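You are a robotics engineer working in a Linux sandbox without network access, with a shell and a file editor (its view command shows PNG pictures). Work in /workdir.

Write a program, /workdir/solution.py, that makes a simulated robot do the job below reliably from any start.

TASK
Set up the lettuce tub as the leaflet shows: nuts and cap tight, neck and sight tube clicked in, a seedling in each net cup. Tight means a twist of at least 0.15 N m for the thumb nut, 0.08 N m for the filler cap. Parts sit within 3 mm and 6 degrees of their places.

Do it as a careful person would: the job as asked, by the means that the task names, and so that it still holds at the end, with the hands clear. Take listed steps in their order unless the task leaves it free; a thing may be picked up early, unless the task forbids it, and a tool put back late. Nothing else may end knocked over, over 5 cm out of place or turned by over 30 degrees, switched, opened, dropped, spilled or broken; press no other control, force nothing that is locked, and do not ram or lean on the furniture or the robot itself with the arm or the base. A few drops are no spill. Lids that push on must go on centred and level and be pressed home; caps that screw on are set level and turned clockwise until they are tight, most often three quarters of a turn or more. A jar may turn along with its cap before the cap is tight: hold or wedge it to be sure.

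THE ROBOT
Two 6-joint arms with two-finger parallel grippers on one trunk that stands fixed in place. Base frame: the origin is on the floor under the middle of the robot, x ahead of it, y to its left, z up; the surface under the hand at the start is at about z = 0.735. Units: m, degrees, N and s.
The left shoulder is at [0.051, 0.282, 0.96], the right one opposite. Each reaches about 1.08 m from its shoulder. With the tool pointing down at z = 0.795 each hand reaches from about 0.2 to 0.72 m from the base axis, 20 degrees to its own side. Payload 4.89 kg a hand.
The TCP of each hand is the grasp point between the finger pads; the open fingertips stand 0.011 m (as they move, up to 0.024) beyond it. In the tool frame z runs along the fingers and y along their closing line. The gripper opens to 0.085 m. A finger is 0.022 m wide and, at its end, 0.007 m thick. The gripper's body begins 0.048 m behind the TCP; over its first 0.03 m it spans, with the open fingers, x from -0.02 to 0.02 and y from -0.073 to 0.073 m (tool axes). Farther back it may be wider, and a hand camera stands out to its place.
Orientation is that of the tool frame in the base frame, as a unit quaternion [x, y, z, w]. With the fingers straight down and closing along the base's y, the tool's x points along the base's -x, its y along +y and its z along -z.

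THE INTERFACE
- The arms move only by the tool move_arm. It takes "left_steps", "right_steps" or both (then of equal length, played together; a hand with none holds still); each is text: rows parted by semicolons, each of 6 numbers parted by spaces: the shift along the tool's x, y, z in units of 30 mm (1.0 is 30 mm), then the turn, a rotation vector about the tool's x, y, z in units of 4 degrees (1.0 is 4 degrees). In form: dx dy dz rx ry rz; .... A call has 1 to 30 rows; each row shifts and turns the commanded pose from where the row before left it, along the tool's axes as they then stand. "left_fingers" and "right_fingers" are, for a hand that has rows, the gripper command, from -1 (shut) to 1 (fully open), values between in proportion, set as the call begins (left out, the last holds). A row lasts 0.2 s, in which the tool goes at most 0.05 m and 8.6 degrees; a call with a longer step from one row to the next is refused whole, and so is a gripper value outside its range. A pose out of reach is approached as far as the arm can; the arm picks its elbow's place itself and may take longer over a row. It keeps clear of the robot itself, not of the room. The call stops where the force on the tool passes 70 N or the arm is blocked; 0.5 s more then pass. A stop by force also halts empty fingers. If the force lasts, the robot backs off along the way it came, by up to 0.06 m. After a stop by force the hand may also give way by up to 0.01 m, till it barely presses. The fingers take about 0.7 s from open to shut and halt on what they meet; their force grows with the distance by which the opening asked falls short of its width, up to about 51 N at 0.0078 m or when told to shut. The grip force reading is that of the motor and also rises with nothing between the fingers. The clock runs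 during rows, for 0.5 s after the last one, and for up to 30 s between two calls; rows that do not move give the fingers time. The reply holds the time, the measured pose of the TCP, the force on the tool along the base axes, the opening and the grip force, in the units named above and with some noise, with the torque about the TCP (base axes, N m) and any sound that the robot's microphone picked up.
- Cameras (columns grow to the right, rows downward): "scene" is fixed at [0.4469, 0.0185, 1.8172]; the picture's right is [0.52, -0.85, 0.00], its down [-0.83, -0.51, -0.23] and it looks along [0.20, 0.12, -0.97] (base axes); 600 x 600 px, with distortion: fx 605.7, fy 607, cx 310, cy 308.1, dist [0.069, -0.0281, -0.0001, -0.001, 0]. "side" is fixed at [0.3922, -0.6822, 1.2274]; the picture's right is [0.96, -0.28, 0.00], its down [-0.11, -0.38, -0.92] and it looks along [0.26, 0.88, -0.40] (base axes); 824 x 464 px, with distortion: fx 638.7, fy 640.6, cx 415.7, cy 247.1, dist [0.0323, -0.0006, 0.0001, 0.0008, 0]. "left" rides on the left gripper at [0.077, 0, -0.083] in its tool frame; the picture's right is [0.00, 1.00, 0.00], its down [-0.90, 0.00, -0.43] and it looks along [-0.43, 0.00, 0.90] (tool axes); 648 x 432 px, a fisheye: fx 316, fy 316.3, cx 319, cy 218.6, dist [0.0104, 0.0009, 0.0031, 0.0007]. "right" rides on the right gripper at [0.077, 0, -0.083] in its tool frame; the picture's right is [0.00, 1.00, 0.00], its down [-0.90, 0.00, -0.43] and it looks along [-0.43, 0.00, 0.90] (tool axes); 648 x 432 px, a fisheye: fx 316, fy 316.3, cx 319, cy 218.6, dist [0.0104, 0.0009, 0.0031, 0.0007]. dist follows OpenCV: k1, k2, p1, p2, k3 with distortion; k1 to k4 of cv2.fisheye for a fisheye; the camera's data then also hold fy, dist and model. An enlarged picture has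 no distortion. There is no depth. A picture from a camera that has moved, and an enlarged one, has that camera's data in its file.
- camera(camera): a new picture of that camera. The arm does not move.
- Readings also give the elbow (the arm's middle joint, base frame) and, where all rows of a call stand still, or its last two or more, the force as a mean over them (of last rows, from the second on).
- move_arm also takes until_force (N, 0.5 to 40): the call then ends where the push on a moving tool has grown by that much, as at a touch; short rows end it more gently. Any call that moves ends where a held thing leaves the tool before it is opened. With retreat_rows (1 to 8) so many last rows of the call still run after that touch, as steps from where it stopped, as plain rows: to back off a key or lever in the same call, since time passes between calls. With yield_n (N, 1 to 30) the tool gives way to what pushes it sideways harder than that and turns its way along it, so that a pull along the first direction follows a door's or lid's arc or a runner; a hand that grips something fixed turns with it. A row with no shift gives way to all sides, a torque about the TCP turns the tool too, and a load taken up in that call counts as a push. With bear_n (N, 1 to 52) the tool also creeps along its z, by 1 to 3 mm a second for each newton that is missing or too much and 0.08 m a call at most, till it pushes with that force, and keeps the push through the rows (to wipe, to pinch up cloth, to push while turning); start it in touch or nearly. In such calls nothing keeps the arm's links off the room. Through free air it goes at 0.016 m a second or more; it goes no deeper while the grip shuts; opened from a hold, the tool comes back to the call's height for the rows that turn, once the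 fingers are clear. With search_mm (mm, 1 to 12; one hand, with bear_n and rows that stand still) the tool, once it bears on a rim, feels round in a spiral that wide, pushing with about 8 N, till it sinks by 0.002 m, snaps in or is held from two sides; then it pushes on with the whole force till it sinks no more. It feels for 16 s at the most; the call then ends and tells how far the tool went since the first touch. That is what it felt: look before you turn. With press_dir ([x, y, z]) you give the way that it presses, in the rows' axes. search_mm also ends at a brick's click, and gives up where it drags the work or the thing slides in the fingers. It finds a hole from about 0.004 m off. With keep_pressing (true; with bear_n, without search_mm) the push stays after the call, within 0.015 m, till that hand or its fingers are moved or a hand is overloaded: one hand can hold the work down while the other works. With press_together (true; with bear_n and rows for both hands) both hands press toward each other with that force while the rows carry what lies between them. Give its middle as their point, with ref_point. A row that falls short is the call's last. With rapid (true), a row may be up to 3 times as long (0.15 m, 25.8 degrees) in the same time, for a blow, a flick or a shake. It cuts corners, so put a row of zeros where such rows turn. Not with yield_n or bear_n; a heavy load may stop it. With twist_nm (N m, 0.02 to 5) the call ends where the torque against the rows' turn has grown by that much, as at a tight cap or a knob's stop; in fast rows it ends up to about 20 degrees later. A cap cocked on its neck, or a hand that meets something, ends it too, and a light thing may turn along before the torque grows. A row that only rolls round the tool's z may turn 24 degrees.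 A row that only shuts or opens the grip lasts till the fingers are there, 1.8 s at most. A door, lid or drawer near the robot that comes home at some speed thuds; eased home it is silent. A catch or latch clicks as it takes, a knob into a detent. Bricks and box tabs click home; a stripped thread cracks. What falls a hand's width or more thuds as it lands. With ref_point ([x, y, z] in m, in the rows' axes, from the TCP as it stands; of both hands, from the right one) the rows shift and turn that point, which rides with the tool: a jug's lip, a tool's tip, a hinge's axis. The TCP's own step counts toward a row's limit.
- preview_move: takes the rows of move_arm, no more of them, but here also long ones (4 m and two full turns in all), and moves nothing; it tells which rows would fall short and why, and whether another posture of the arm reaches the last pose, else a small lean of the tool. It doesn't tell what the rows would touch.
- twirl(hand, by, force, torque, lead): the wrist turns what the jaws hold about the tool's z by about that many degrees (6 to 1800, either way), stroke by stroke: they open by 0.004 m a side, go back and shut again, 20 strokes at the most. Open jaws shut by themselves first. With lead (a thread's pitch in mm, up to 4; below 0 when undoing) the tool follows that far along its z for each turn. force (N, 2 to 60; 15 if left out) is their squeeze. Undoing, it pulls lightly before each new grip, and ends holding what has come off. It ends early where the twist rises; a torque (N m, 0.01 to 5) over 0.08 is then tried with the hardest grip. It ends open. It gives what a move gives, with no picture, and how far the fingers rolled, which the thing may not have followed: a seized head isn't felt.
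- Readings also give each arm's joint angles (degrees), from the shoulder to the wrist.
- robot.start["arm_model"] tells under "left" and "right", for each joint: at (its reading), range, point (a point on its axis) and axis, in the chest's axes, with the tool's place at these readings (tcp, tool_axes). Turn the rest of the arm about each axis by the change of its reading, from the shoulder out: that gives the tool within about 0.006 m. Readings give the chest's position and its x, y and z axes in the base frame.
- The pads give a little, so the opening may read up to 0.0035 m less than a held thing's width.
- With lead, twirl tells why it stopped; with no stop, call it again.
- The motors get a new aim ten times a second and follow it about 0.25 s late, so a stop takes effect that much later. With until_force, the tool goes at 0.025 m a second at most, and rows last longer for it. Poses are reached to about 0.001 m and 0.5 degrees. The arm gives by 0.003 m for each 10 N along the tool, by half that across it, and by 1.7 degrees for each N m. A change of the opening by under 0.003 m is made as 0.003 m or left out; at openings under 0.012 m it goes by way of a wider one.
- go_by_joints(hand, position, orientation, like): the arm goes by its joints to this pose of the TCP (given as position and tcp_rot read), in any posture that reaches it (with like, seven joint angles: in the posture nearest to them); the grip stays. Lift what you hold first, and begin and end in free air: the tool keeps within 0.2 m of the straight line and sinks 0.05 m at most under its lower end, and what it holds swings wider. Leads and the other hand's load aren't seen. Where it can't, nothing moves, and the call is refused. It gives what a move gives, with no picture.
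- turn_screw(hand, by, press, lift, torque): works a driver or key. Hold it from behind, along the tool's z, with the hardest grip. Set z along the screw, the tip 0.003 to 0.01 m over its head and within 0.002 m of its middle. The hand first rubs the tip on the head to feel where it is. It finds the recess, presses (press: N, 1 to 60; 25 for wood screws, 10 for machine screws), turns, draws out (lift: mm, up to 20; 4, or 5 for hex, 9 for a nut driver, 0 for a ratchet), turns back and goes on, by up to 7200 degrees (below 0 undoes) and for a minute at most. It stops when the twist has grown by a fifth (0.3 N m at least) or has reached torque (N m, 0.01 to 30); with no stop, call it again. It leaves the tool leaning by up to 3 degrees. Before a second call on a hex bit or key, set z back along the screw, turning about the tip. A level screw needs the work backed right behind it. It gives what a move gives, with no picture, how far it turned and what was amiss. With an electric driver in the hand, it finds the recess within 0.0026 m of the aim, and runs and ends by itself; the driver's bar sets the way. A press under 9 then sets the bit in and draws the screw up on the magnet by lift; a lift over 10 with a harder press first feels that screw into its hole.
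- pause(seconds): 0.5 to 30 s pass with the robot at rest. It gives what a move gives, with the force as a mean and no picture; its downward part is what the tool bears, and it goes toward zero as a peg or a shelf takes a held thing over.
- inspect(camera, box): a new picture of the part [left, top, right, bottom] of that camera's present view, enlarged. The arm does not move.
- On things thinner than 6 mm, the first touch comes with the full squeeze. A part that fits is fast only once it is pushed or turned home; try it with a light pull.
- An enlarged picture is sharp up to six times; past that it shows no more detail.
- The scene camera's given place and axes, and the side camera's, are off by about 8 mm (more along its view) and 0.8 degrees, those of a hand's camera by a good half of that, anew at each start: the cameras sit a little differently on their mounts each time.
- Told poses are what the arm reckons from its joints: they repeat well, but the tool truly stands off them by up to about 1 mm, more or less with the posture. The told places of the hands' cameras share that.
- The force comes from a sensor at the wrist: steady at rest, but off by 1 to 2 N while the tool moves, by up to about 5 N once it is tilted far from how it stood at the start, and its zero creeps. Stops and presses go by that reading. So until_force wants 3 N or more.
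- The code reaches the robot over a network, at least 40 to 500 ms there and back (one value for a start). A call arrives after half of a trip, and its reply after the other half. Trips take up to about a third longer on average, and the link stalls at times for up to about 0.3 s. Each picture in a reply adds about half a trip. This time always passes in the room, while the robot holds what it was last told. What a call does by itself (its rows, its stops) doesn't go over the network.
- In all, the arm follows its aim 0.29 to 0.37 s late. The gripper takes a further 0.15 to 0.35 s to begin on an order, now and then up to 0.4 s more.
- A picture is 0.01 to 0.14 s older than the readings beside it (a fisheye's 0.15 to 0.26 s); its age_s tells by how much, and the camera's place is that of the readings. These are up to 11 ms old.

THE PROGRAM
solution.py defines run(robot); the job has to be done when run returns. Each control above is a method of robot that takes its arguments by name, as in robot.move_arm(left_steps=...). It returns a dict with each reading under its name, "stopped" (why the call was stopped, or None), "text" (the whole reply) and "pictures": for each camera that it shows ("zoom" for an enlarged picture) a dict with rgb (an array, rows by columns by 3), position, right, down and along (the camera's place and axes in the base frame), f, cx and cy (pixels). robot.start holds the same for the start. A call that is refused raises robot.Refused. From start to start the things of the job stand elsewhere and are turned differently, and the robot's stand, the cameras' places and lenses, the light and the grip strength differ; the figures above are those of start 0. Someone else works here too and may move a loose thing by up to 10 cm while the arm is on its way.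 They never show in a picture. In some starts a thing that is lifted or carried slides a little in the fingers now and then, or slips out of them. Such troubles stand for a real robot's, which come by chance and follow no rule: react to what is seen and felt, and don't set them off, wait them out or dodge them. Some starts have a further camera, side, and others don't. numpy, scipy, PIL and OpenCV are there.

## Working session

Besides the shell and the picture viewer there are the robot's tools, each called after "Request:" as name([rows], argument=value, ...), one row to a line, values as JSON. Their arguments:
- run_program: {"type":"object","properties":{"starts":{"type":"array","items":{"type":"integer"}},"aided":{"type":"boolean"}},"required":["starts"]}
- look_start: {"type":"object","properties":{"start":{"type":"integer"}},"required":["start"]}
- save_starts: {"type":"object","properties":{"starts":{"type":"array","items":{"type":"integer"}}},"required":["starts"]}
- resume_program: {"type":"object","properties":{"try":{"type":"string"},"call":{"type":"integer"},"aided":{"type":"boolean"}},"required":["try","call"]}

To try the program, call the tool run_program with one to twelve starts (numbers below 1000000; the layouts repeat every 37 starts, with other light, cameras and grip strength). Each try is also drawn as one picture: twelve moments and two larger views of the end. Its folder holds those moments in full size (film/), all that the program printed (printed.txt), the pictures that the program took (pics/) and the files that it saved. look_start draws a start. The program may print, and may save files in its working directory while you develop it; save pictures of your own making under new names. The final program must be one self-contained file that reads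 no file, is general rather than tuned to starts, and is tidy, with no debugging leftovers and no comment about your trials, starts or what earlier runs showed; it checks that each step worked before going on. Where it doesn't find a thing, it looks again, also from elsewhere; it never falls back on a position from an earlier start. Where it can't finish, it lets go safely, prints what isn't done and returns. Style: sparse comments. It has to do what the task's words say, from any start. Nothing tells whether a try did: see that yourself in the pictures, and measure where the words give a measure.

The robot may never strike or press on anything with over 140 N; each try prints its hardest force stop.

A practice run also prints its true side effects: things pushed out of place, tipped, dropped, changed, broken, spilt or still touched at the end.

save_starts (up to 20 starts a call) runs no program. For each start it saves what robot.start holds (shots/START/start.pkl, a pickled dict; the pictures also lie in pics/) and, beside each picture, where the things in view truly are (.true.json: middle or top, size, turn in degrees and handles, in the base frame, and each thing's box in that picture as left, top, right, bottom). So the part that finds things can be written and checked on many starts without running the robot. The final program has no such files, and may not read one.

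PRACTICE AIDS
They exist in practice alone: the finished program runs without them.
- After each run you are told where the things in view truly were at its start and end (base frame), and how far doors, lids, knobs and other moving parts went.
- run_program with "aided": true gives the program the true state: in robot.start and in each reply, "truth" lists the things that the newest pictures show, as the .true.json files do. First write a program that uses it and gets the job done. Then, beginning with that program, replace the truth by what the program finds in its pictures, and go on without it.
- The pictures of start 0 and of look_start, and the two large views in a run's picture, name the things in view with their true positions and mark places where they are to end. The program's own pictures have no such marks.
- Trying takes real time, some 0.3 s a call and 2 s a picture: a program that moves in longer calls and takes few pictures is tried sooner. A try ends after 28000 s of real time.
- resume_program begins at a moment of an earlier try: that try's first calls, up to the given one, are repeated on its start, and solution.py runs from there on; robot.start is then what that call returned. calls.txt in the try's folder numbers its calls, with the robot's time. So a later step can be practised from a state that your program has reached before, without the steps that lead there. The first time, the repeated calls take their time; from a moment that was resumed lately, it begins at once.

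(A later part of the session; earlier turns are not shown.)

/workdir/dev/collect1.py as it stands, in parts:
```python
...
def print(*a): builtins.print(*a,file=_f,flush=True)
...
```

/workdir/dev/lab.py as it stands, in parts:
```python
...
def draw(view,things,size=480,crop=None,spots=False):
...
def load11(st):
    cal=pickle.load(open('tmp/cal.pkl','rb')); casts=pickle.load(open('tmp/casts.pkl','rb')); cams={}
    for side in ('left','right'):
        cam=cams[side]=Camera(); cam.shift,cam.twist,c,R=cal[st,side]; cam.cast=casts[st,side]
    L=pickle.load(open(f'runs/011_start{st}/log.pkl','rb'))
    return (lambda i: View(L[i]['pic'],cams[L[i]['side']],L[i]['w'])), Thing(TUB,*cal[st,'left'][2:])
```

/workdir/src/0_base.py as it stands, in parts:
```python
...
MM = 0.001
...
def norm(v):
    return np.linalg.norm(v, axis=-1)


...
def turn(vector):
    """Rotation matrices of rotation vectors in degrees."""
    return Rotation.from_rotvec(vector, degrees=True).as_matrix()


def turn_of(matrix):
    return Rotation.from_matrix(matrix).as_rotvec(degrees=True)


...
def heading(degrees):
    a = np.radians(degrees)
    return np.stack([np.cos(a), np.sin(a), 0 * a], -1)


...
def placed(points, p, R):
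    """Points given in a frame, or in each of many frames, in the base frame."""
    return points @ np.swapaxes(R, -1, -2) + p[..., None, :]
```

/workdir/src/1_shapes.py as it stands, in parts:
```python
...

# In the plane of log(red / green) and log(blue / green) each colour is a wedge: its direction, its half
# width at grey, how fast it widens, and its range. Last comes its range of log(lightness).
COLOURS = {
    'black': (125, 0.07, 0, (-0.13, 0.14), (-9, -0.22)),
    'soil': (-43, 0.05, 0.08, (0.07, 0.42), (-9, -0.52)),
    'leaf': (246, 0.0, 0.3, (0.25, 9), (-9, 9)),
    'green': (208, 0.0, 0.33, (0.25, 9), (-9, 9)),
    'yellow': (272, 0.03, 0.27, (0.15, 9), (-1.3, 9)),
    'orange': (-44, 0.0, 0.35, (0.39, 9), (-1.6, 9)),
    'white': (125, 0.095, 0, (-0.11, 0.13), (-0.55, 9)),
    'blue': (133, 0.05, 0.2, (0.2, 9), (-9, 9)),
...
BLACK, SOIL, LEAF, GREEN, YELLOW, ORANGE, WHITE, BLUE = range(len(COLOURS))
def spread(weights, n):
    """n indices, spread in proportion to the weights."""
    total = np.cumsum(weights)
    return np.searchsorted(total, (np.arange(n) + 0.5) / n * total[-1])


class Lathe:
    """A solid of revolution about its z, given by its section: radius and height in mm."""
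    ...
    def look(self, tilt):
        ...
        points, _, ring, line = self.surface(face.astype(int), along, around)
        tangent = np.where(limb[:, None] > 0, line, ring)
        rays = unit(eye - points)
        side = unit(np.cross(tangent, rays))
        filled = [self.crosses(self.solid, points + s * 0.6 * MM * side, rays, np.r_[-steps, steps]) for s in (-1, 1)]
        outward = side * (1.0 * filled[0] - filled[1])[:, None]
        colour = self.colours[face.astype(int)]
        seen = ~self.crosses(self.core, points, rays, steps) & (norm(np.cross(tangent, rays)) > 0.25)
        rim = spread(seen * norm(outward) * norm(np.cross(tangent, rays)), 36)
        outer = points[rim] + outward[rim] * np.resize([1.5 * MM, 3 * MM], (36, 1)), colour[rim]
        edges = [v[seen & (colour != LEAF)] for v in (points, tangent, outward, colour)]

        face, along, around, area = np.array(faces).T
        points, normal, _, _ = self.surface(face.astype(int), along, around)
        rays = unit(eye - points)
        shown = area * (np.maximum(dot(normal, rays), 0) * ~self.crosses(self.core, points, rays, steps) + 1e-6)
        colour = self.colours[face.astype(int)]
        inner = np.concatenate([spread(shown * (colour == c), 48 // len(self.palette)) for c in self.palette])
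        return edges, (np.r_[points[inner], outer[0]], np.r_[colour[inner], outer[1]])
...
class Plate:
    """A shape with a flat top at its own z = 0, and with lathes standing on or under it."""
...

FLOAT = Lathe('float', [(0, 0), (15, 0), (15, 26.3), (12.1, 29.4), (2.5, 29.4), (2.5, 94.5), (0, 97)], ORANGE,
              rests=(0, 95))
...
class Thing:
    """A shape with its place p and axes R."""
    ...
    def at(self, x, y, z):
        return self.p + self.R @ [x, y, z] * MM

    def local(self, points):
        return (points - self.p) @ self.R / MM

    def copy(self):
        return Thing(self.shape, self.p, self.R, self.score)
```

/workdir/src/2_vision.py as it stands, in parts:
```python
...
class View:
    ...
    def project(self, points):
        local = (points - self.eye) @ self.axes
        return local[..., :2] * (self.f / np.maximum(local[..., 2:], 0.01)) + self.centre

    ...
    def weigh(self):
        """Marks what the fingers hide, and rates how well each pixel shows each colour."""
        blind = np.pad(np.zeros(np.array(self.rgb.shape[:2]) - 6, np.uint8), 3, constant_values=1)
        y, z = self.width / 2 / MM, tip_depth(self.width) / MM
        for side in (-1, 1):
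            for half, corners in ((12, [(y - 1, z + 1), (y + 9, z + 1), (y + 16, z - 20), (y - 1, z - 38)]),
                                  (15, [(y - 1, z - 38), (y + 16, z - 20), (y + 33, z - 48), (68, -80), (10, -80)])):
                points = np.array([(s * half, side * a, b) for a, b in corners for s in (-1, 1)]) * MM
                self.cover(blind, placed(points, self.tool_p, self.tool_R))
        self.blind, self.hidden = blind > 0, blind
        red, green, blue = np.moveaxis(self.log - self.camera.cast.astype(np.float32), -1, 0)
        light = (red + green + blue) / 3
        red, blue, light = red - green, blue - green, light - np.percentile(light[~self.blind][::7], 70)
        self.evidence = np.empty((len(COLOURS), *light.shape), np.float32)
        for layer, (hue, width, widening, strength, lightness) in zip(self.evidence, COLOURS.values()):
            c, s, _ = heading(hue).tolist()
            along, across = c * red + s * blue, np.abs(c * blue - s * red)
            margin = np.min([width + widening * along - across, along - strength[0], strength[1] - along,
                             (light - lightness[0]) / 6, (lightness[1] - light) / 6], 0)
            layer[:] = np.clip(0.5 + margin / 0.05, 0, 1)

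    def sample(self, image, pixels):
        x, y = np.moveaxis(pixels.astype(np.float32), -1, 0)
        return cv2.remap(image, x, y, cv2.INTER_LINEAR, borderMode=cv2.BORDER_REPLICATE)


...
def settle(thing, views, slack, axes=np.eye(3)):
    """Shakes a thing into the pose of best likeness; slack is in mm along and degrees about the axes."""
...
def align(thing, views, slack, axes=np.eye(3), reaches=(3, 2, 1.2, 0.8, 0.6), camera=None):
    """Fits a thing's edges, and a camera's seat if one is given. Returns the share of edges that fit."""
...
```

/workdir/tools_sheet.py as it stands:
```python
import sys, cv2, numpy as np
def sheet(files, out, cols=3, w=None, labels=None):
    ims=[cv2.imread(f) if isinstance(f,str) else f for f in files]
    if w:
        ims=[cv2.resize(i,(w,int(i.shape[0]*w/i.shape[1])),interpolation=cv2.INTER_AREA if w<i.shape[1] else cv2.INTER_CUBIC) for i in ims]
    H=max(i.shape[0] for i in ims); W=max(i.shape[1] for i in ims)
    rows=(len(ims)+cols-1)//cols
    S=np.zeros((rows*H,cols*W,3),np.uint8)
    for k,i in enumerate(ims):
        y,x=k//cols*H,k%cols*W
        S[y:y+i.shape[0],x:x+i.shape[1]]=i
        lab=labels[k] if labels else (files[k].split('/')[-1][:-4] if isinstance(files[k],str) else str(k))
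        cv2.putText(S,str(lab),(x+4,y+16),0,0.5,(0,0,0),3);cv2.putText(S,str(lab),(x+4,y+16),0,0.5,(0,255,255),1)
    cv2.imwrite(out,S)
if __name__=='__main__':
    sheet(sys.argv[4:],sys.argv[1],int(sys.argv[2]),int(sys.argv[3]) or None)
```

View /workdir/tmp/a.png

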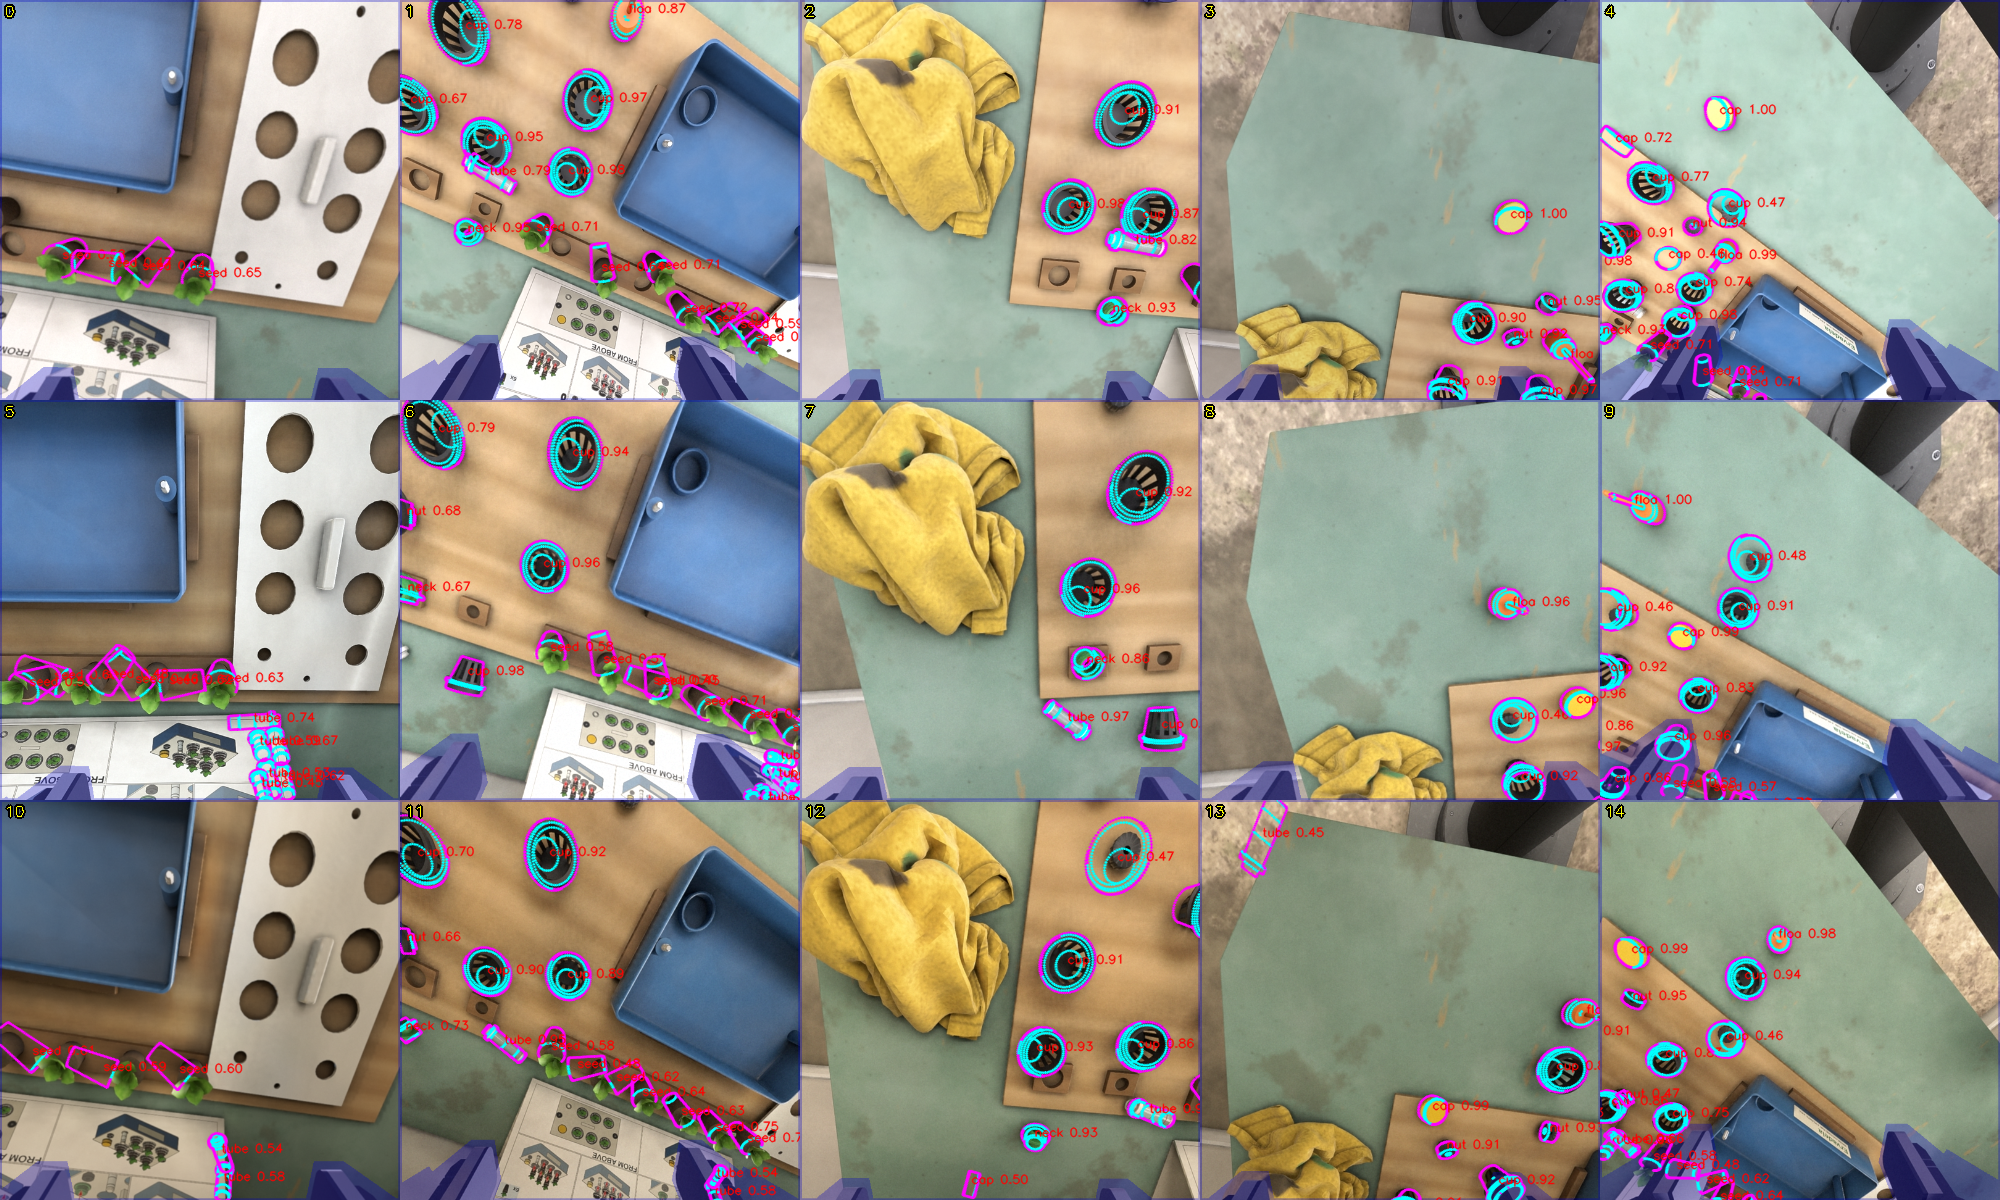

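```bash
cd /workdir && cat > dev/t5.py <<'EOF'
exec(open('dev/lab.py').read())
ims=[]
for st in range(12):
    get,tub=load11(st)
    xs=420-np.arange(200)*1.5; ys=340-np.arange(440)*1.5
    X=placed(np.stack(np.broadcast_arrays(xs[:,None],ys[None,:],-80.),-1).reshape(-1,3)*MM,tub.p,tub.R).reshape(200,440,3)
    a,b=[v.sample(v.rgb,v.project(X)) for v in (get(10),get(16))]
    im=np.where((ys>30)[None,:,None],a,b)[...,::-1].astype(np.uint8).copy()
    for y in (-200,200,250): cv2.line(im,(int((340-y)/1.5),0),(int((340-y)/1.5),200),(0,0,255),1)
    cv2.line(im,(0,int((420-230)/1.5)),(440,int((420-230)/1.5)),(0,0,255),1)
    ims.append(im)
sheet(ims,'tmp/a.png',3)
EOF
python3 dev/t5.py
```

```text
(no output)
```

View /workdir/tmp/a.png

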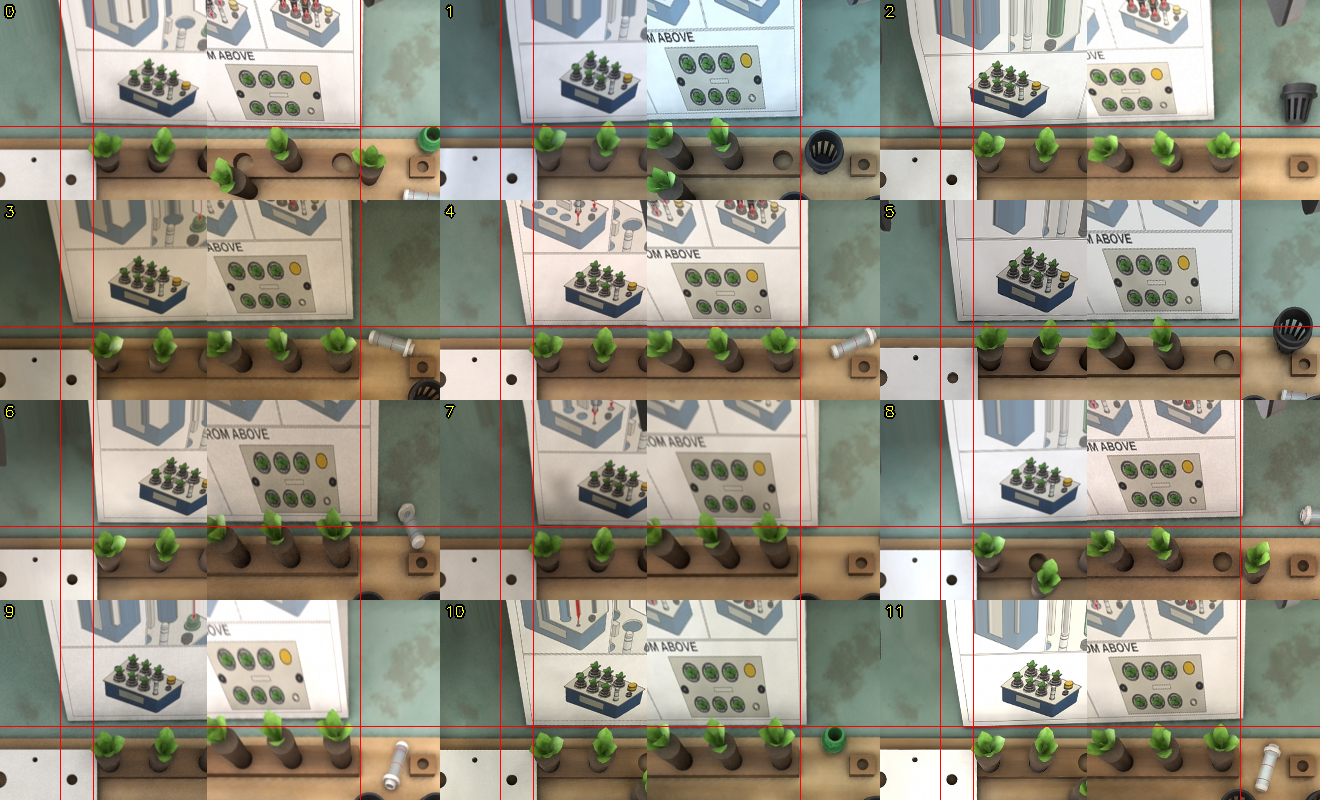

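```bash
cd /workdir && cat > dev/t5.py <<'EOF'
exec(open('dev/lab.py').read())
ims=[]
for st in (0,1,3,5,8,6):
    get,tub=load11(st); v=get(10); k=v.project(tub.at(170,70,-30)); M=np.array([[1.6,0,190-1.6*k[0]],[0,1.6,130-1.6*k[1]]])
    r,g,b=np.moveaxis(v.log-v.camera.cast,-1,0); l=(r+g+b)/3; l-=np.percentile(l[~v.blind][::7],70); c,s,_=heading(-45.); al=c*(r-g)+s*(b-g)
    f=lambda x,a,b: cv2.applyColorMap(np.clip((x-a)/(b-a)*255,0,255).astype(np.uint8),cv2.COLORMAP_JET)
    ims+=[cv2.warpAffine(a,M,(380,250)) for a in (v.rgb[...,::-1].astype(np.uint8),f(al,0.1,0.45),f(l,-1.6,0),f(al+0.15*l,-0.05,0.35))]
sheet(ims,'tmp/a.png',4)
EOF
python3 dev/t5.py
```

```text
(no output)
```

View /workdir/tmp/a.png

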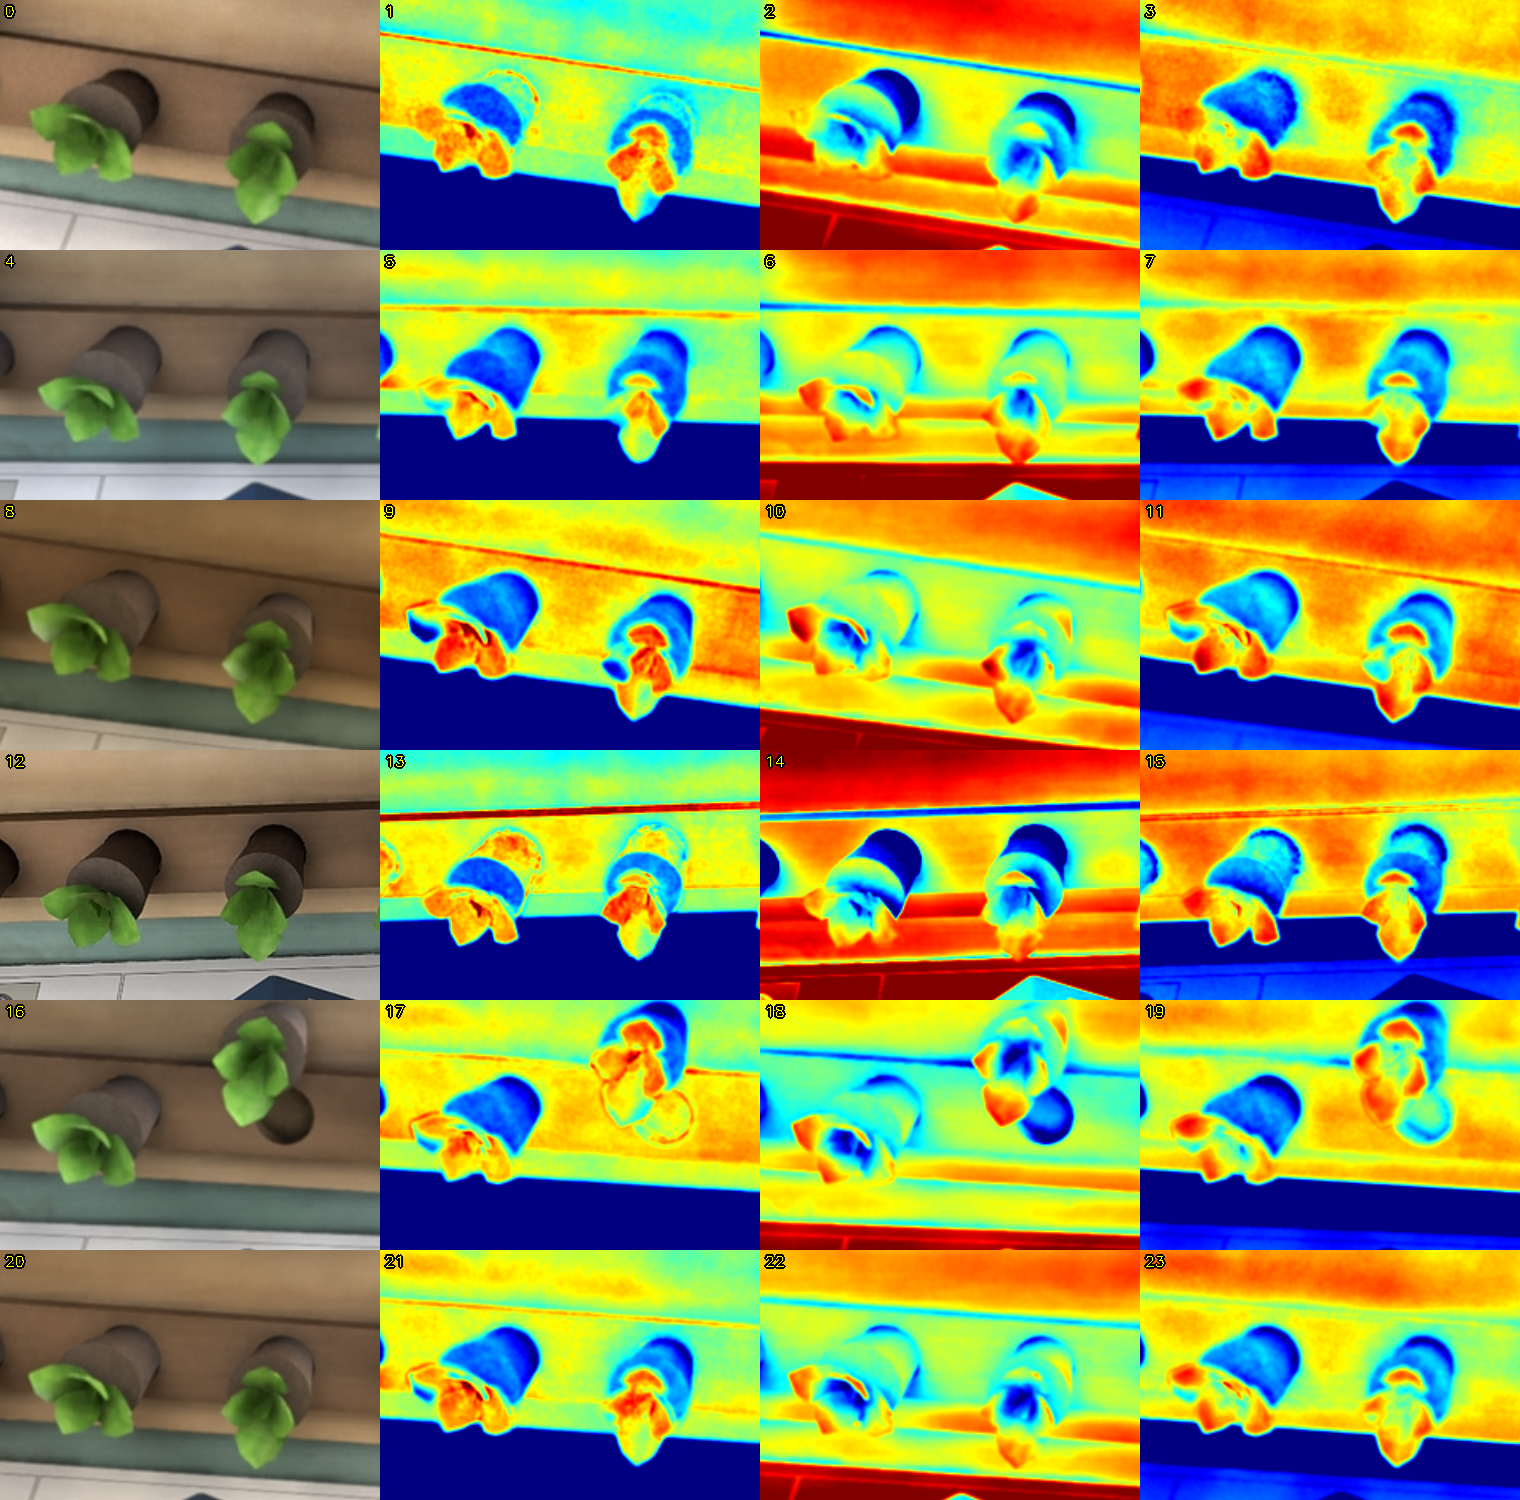

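```bash
cd /workdir && python3 - <<'EOF'
s=open('src/1_shapes.py').read()
s=s.replace("""# In the plane of log(red / green) and log(blue / green) each colour is a wedge: its direction, its half
# width at grey, how fast it widens, and its range. Last comes its range of log(lightness).""","""# In the plane of log(red / green) and log(blue / green) each colour is a wedge: its direction, its half
# width at grey, how fast it widens, and its range, which is longer in shade. Then its log(lightness).""")
s=s.replace("(125, 0.07, 0, (-0.13, 0.14), (-9, -0.22))","(125, 0.07, 0, (-0.12, 0.03), (-9, -0.22))").replace("(-43, 0.05, 0.08, (0.07, 0.42), (-9, -0.52))","(-43, 0.05, 0.08, (0.08, 0.145), (-9, -0.3))")
s=s.replace("(-0.11, 0.13), (-0.55, 9)","(-0.11, 0.15), (-0.55, 9)").replace("(272, 0.03, 0.27, (0.15, 9)","(272, 0.0, 0.33, (0.2, 9)")
s=s.replace("rim = spread(seen * norm(outward) * norm(np.cross(tangent, rays)), 36)","seen &= colour != LEAF\n        rim = spread(seen * norm(outward) * norm(np.cross(tangent, rays)) + 1e-9, 36)")
s=s.replace("edges = [v[seen & (colour != LEAF)] for v","edges = [v[seen] for v").replace("[1.5 * MM, 3 * MM]","[1.2 * MM, 2.8 * MM]")
s=s.replace("FLOAT = Lathe(","LEAFLET = Plate('leaflet', WHITE, (148.5, 210, 1))\n\nFLOAT = Lathe(").replace("7.4)])\n\nLEAFLET","7.4)])\nLEAFLET")
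open('src/1_shapes.py','w').write(s)
s=open('src/2_vision.py').read()
s=s.replace("""            margin = np.min([width + widening * along - across, along - strength[0], strength[1] - along,
                             (light - lightness[0]) / 6, (lightness[1] - light) / 6], 0)""","""            margin = np.min([width + widening * along - across, along - strength[0], strength[1] - along - 0.15 * light,
                             (light - lightness[0]) / 6, (lightness[1] - light) / 6], 0)""")
open('src/2_vision.py','w').write(s)
EOF
cat > dev/t_leaf.py <<'EOF'
exec(open('dev/lab.py').read())
ims=[]
for st in range(12):
    get,tub=load11(st); V=[get(i) for i in (0,10,16,17)]
    t=Thing(LEAFLET,tub.at(310,15,49),turn([0,-60.,0]))
    settle(t,V,np.array([8,25,0.1,0.1,0.5,2])); a=tub.local(t.p)
    q=align(t,V,np.array([20,20,20,.1,10,3]),reaches=(10,6,4,2,1.5))
    print(st,a,'%.2f %.2f'%(t.score,q),tub.local(t.p),turn_of(t.R),'foot',tub.local(t.at(-148.5,0,0)))
    if st<2: ims+=[draw(v,[t],400) for v in V]
sheet(ims,'tmp/a.png',4)
EOF
python3 dev/t_leaf.py
```

```text
Traceback (most recent call last):
  File "/workdir/dev/t_leaf.py", line 6, in <module>
    settle(t,V,np.array([8,25,0.1,0.1,0.5,2])); a=tub.local(t.p)
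    ~~~~~~^^^^^^^^^^^^^^^^^^^^^^^^^^^^^^^^^^^^
  File "<string>", line 400, in settle
  File "<string>", line 271, in middle
AttributeError: 'numpy.ndarray' object has no attribute 'middle'
```

View /workdir/tmp/a.png

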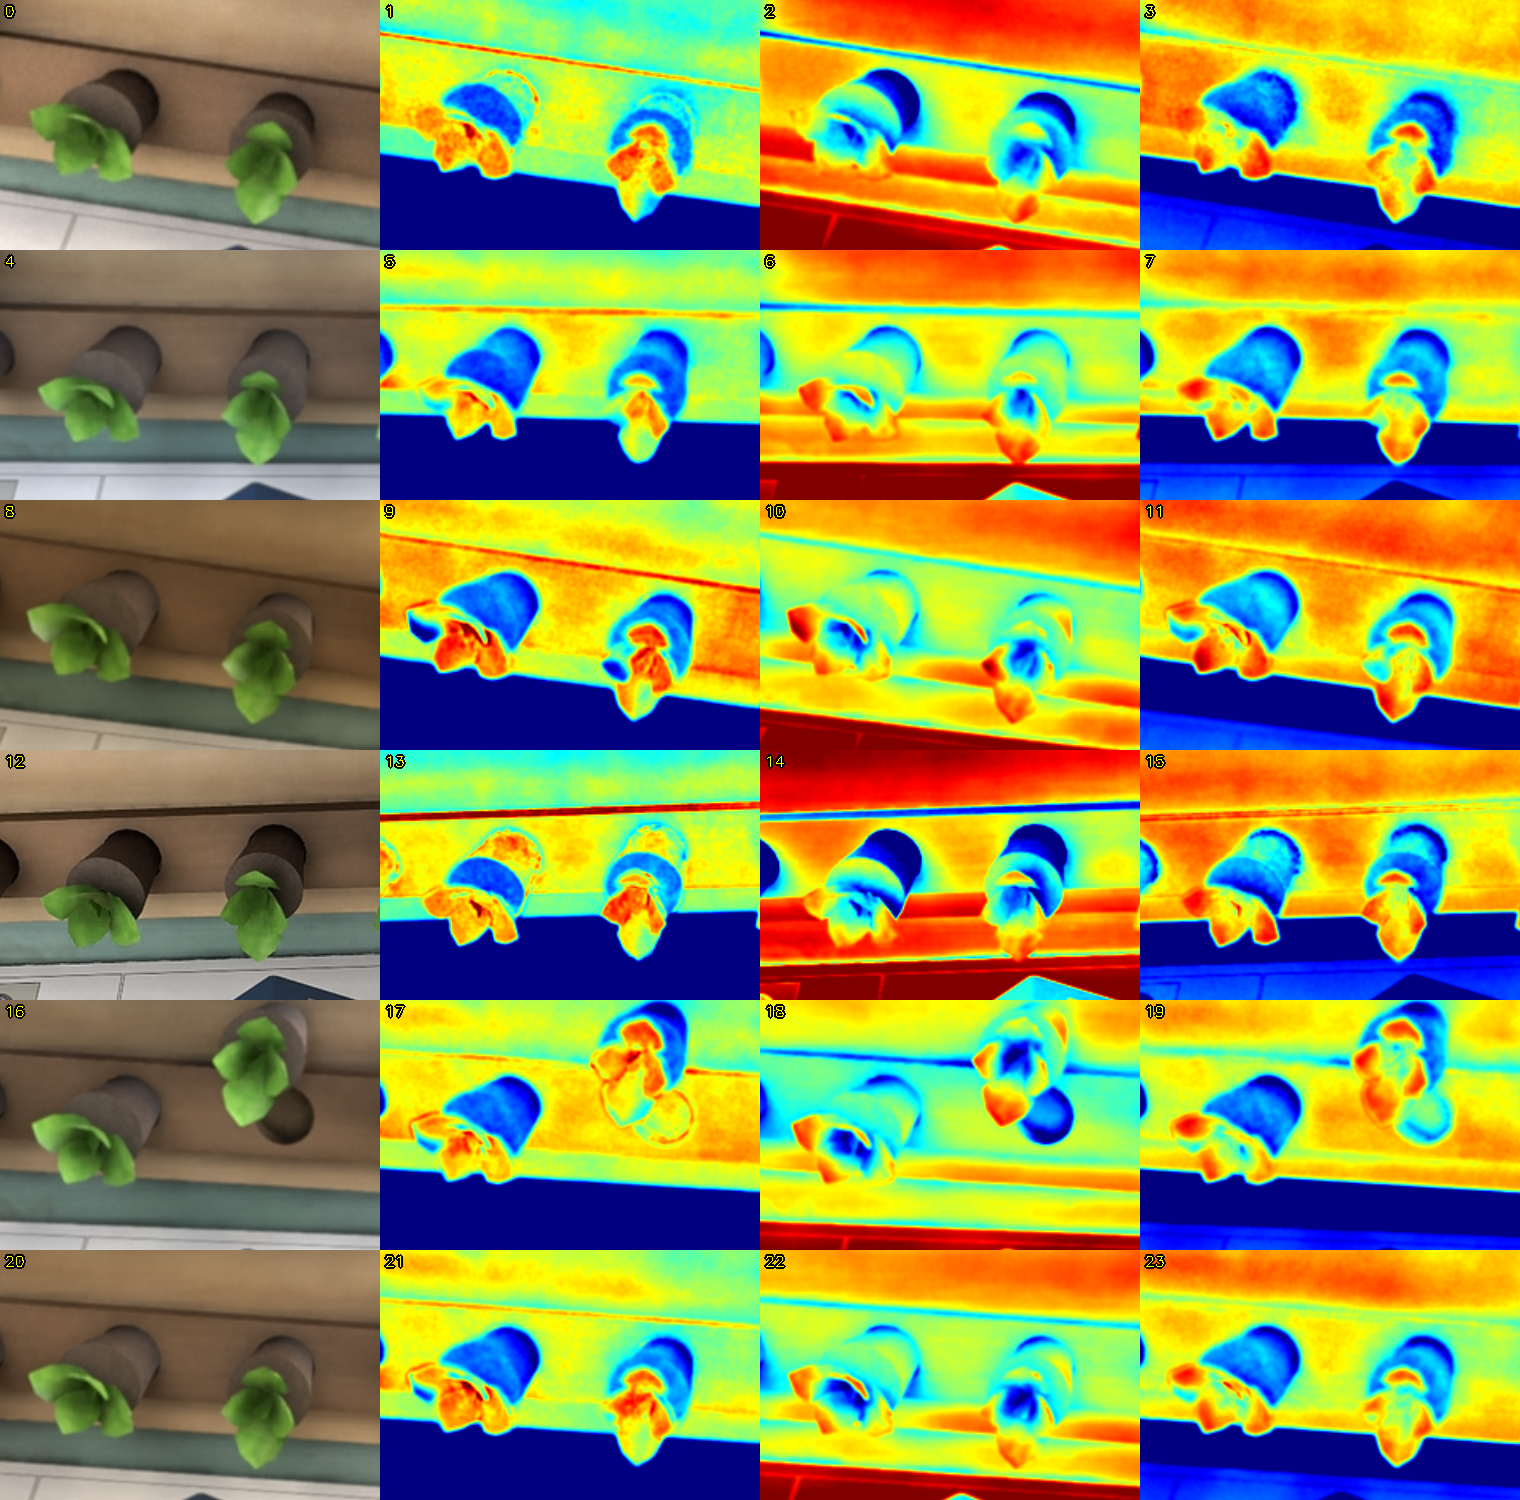

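```bash
cd /workdir && sed -i '/^LEAFLET = np.array/d' src/3_bench.py && python3 dev/t_leaf.py
```

```text
0 [304.33   6.53  49.03] 0.33 0.64 [303.12   7.13  55.4 ] [ -0.89 -59.96  -1.14] foot [228.75   8.42 -73.13]
1 [311.2    8.69  48.99] 0.34 0.43 [306.52   8.95  55.48] [  0.76 -62.86   1.26] foot [238.55   7.34 -76.55]
2 [310.45  50.3   48.98] 0.30 0.73 [305.15  49.93  52.81] [  0.8  -61.67   1.36] foot [234.49  48.11 -77.79]
3 [311.08  20.01  49.07] 0.37 0.49 [309.82  21.48  54.64] [  0.05 -60.48   0.74] foot [236.47  20.03 -74.47]
4 [306.61  -0.75  49.  ] 0.36 0.48 [303.     0.39  54.7 ] [ -0.48 -60.15  -0.19] foot [229.02   0.2  -74.05]
5 [313.51  15.61  49.  ] 0.32 0.68 [311.08  14.54  56.05] [ -0.48 -59.72   0.28] foot [236.15  13.36 -72.15]
6 [311.26 -13.97  49.02] 0.29 0.42 [303.65 -16.17  56.81] [ -0.31 -62.09  -0.08] foot [233.97 -16.31 -74.33]
7 [305.21 -19.81  49.03] 0.29 0.58 [298.13 -18.07  56.13] [ -0.79 -62.5   -0.7 ] foot [229.43 -17.87 -75.53]
8 [314.59   6.79  48.99] 0.31 0.78 [305.34   7.49  53.59] [  1.13 -64.16   1.31] foot [240.31   6.42 -79.91]
9 [315.8   29.13  48.99] 0.27 0.60 [307.64  27.73  55.51] [  0.61 -62.73   0.45] foot [239.53  27.66 -76.45]
10 [306.61  -0.67  49.  ] 0.31 0.59 [303.24   0.49  53.51] [ -0.29 -60.92  -0.01] foot [230.83   0.13 -76.14]
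11 [308.78  10.75  48.98] 0.32 0.71 [305.59   7.21  53.42] [  1.32 -61.82   1.57] foot [235.31   5.75 -77.39]
```

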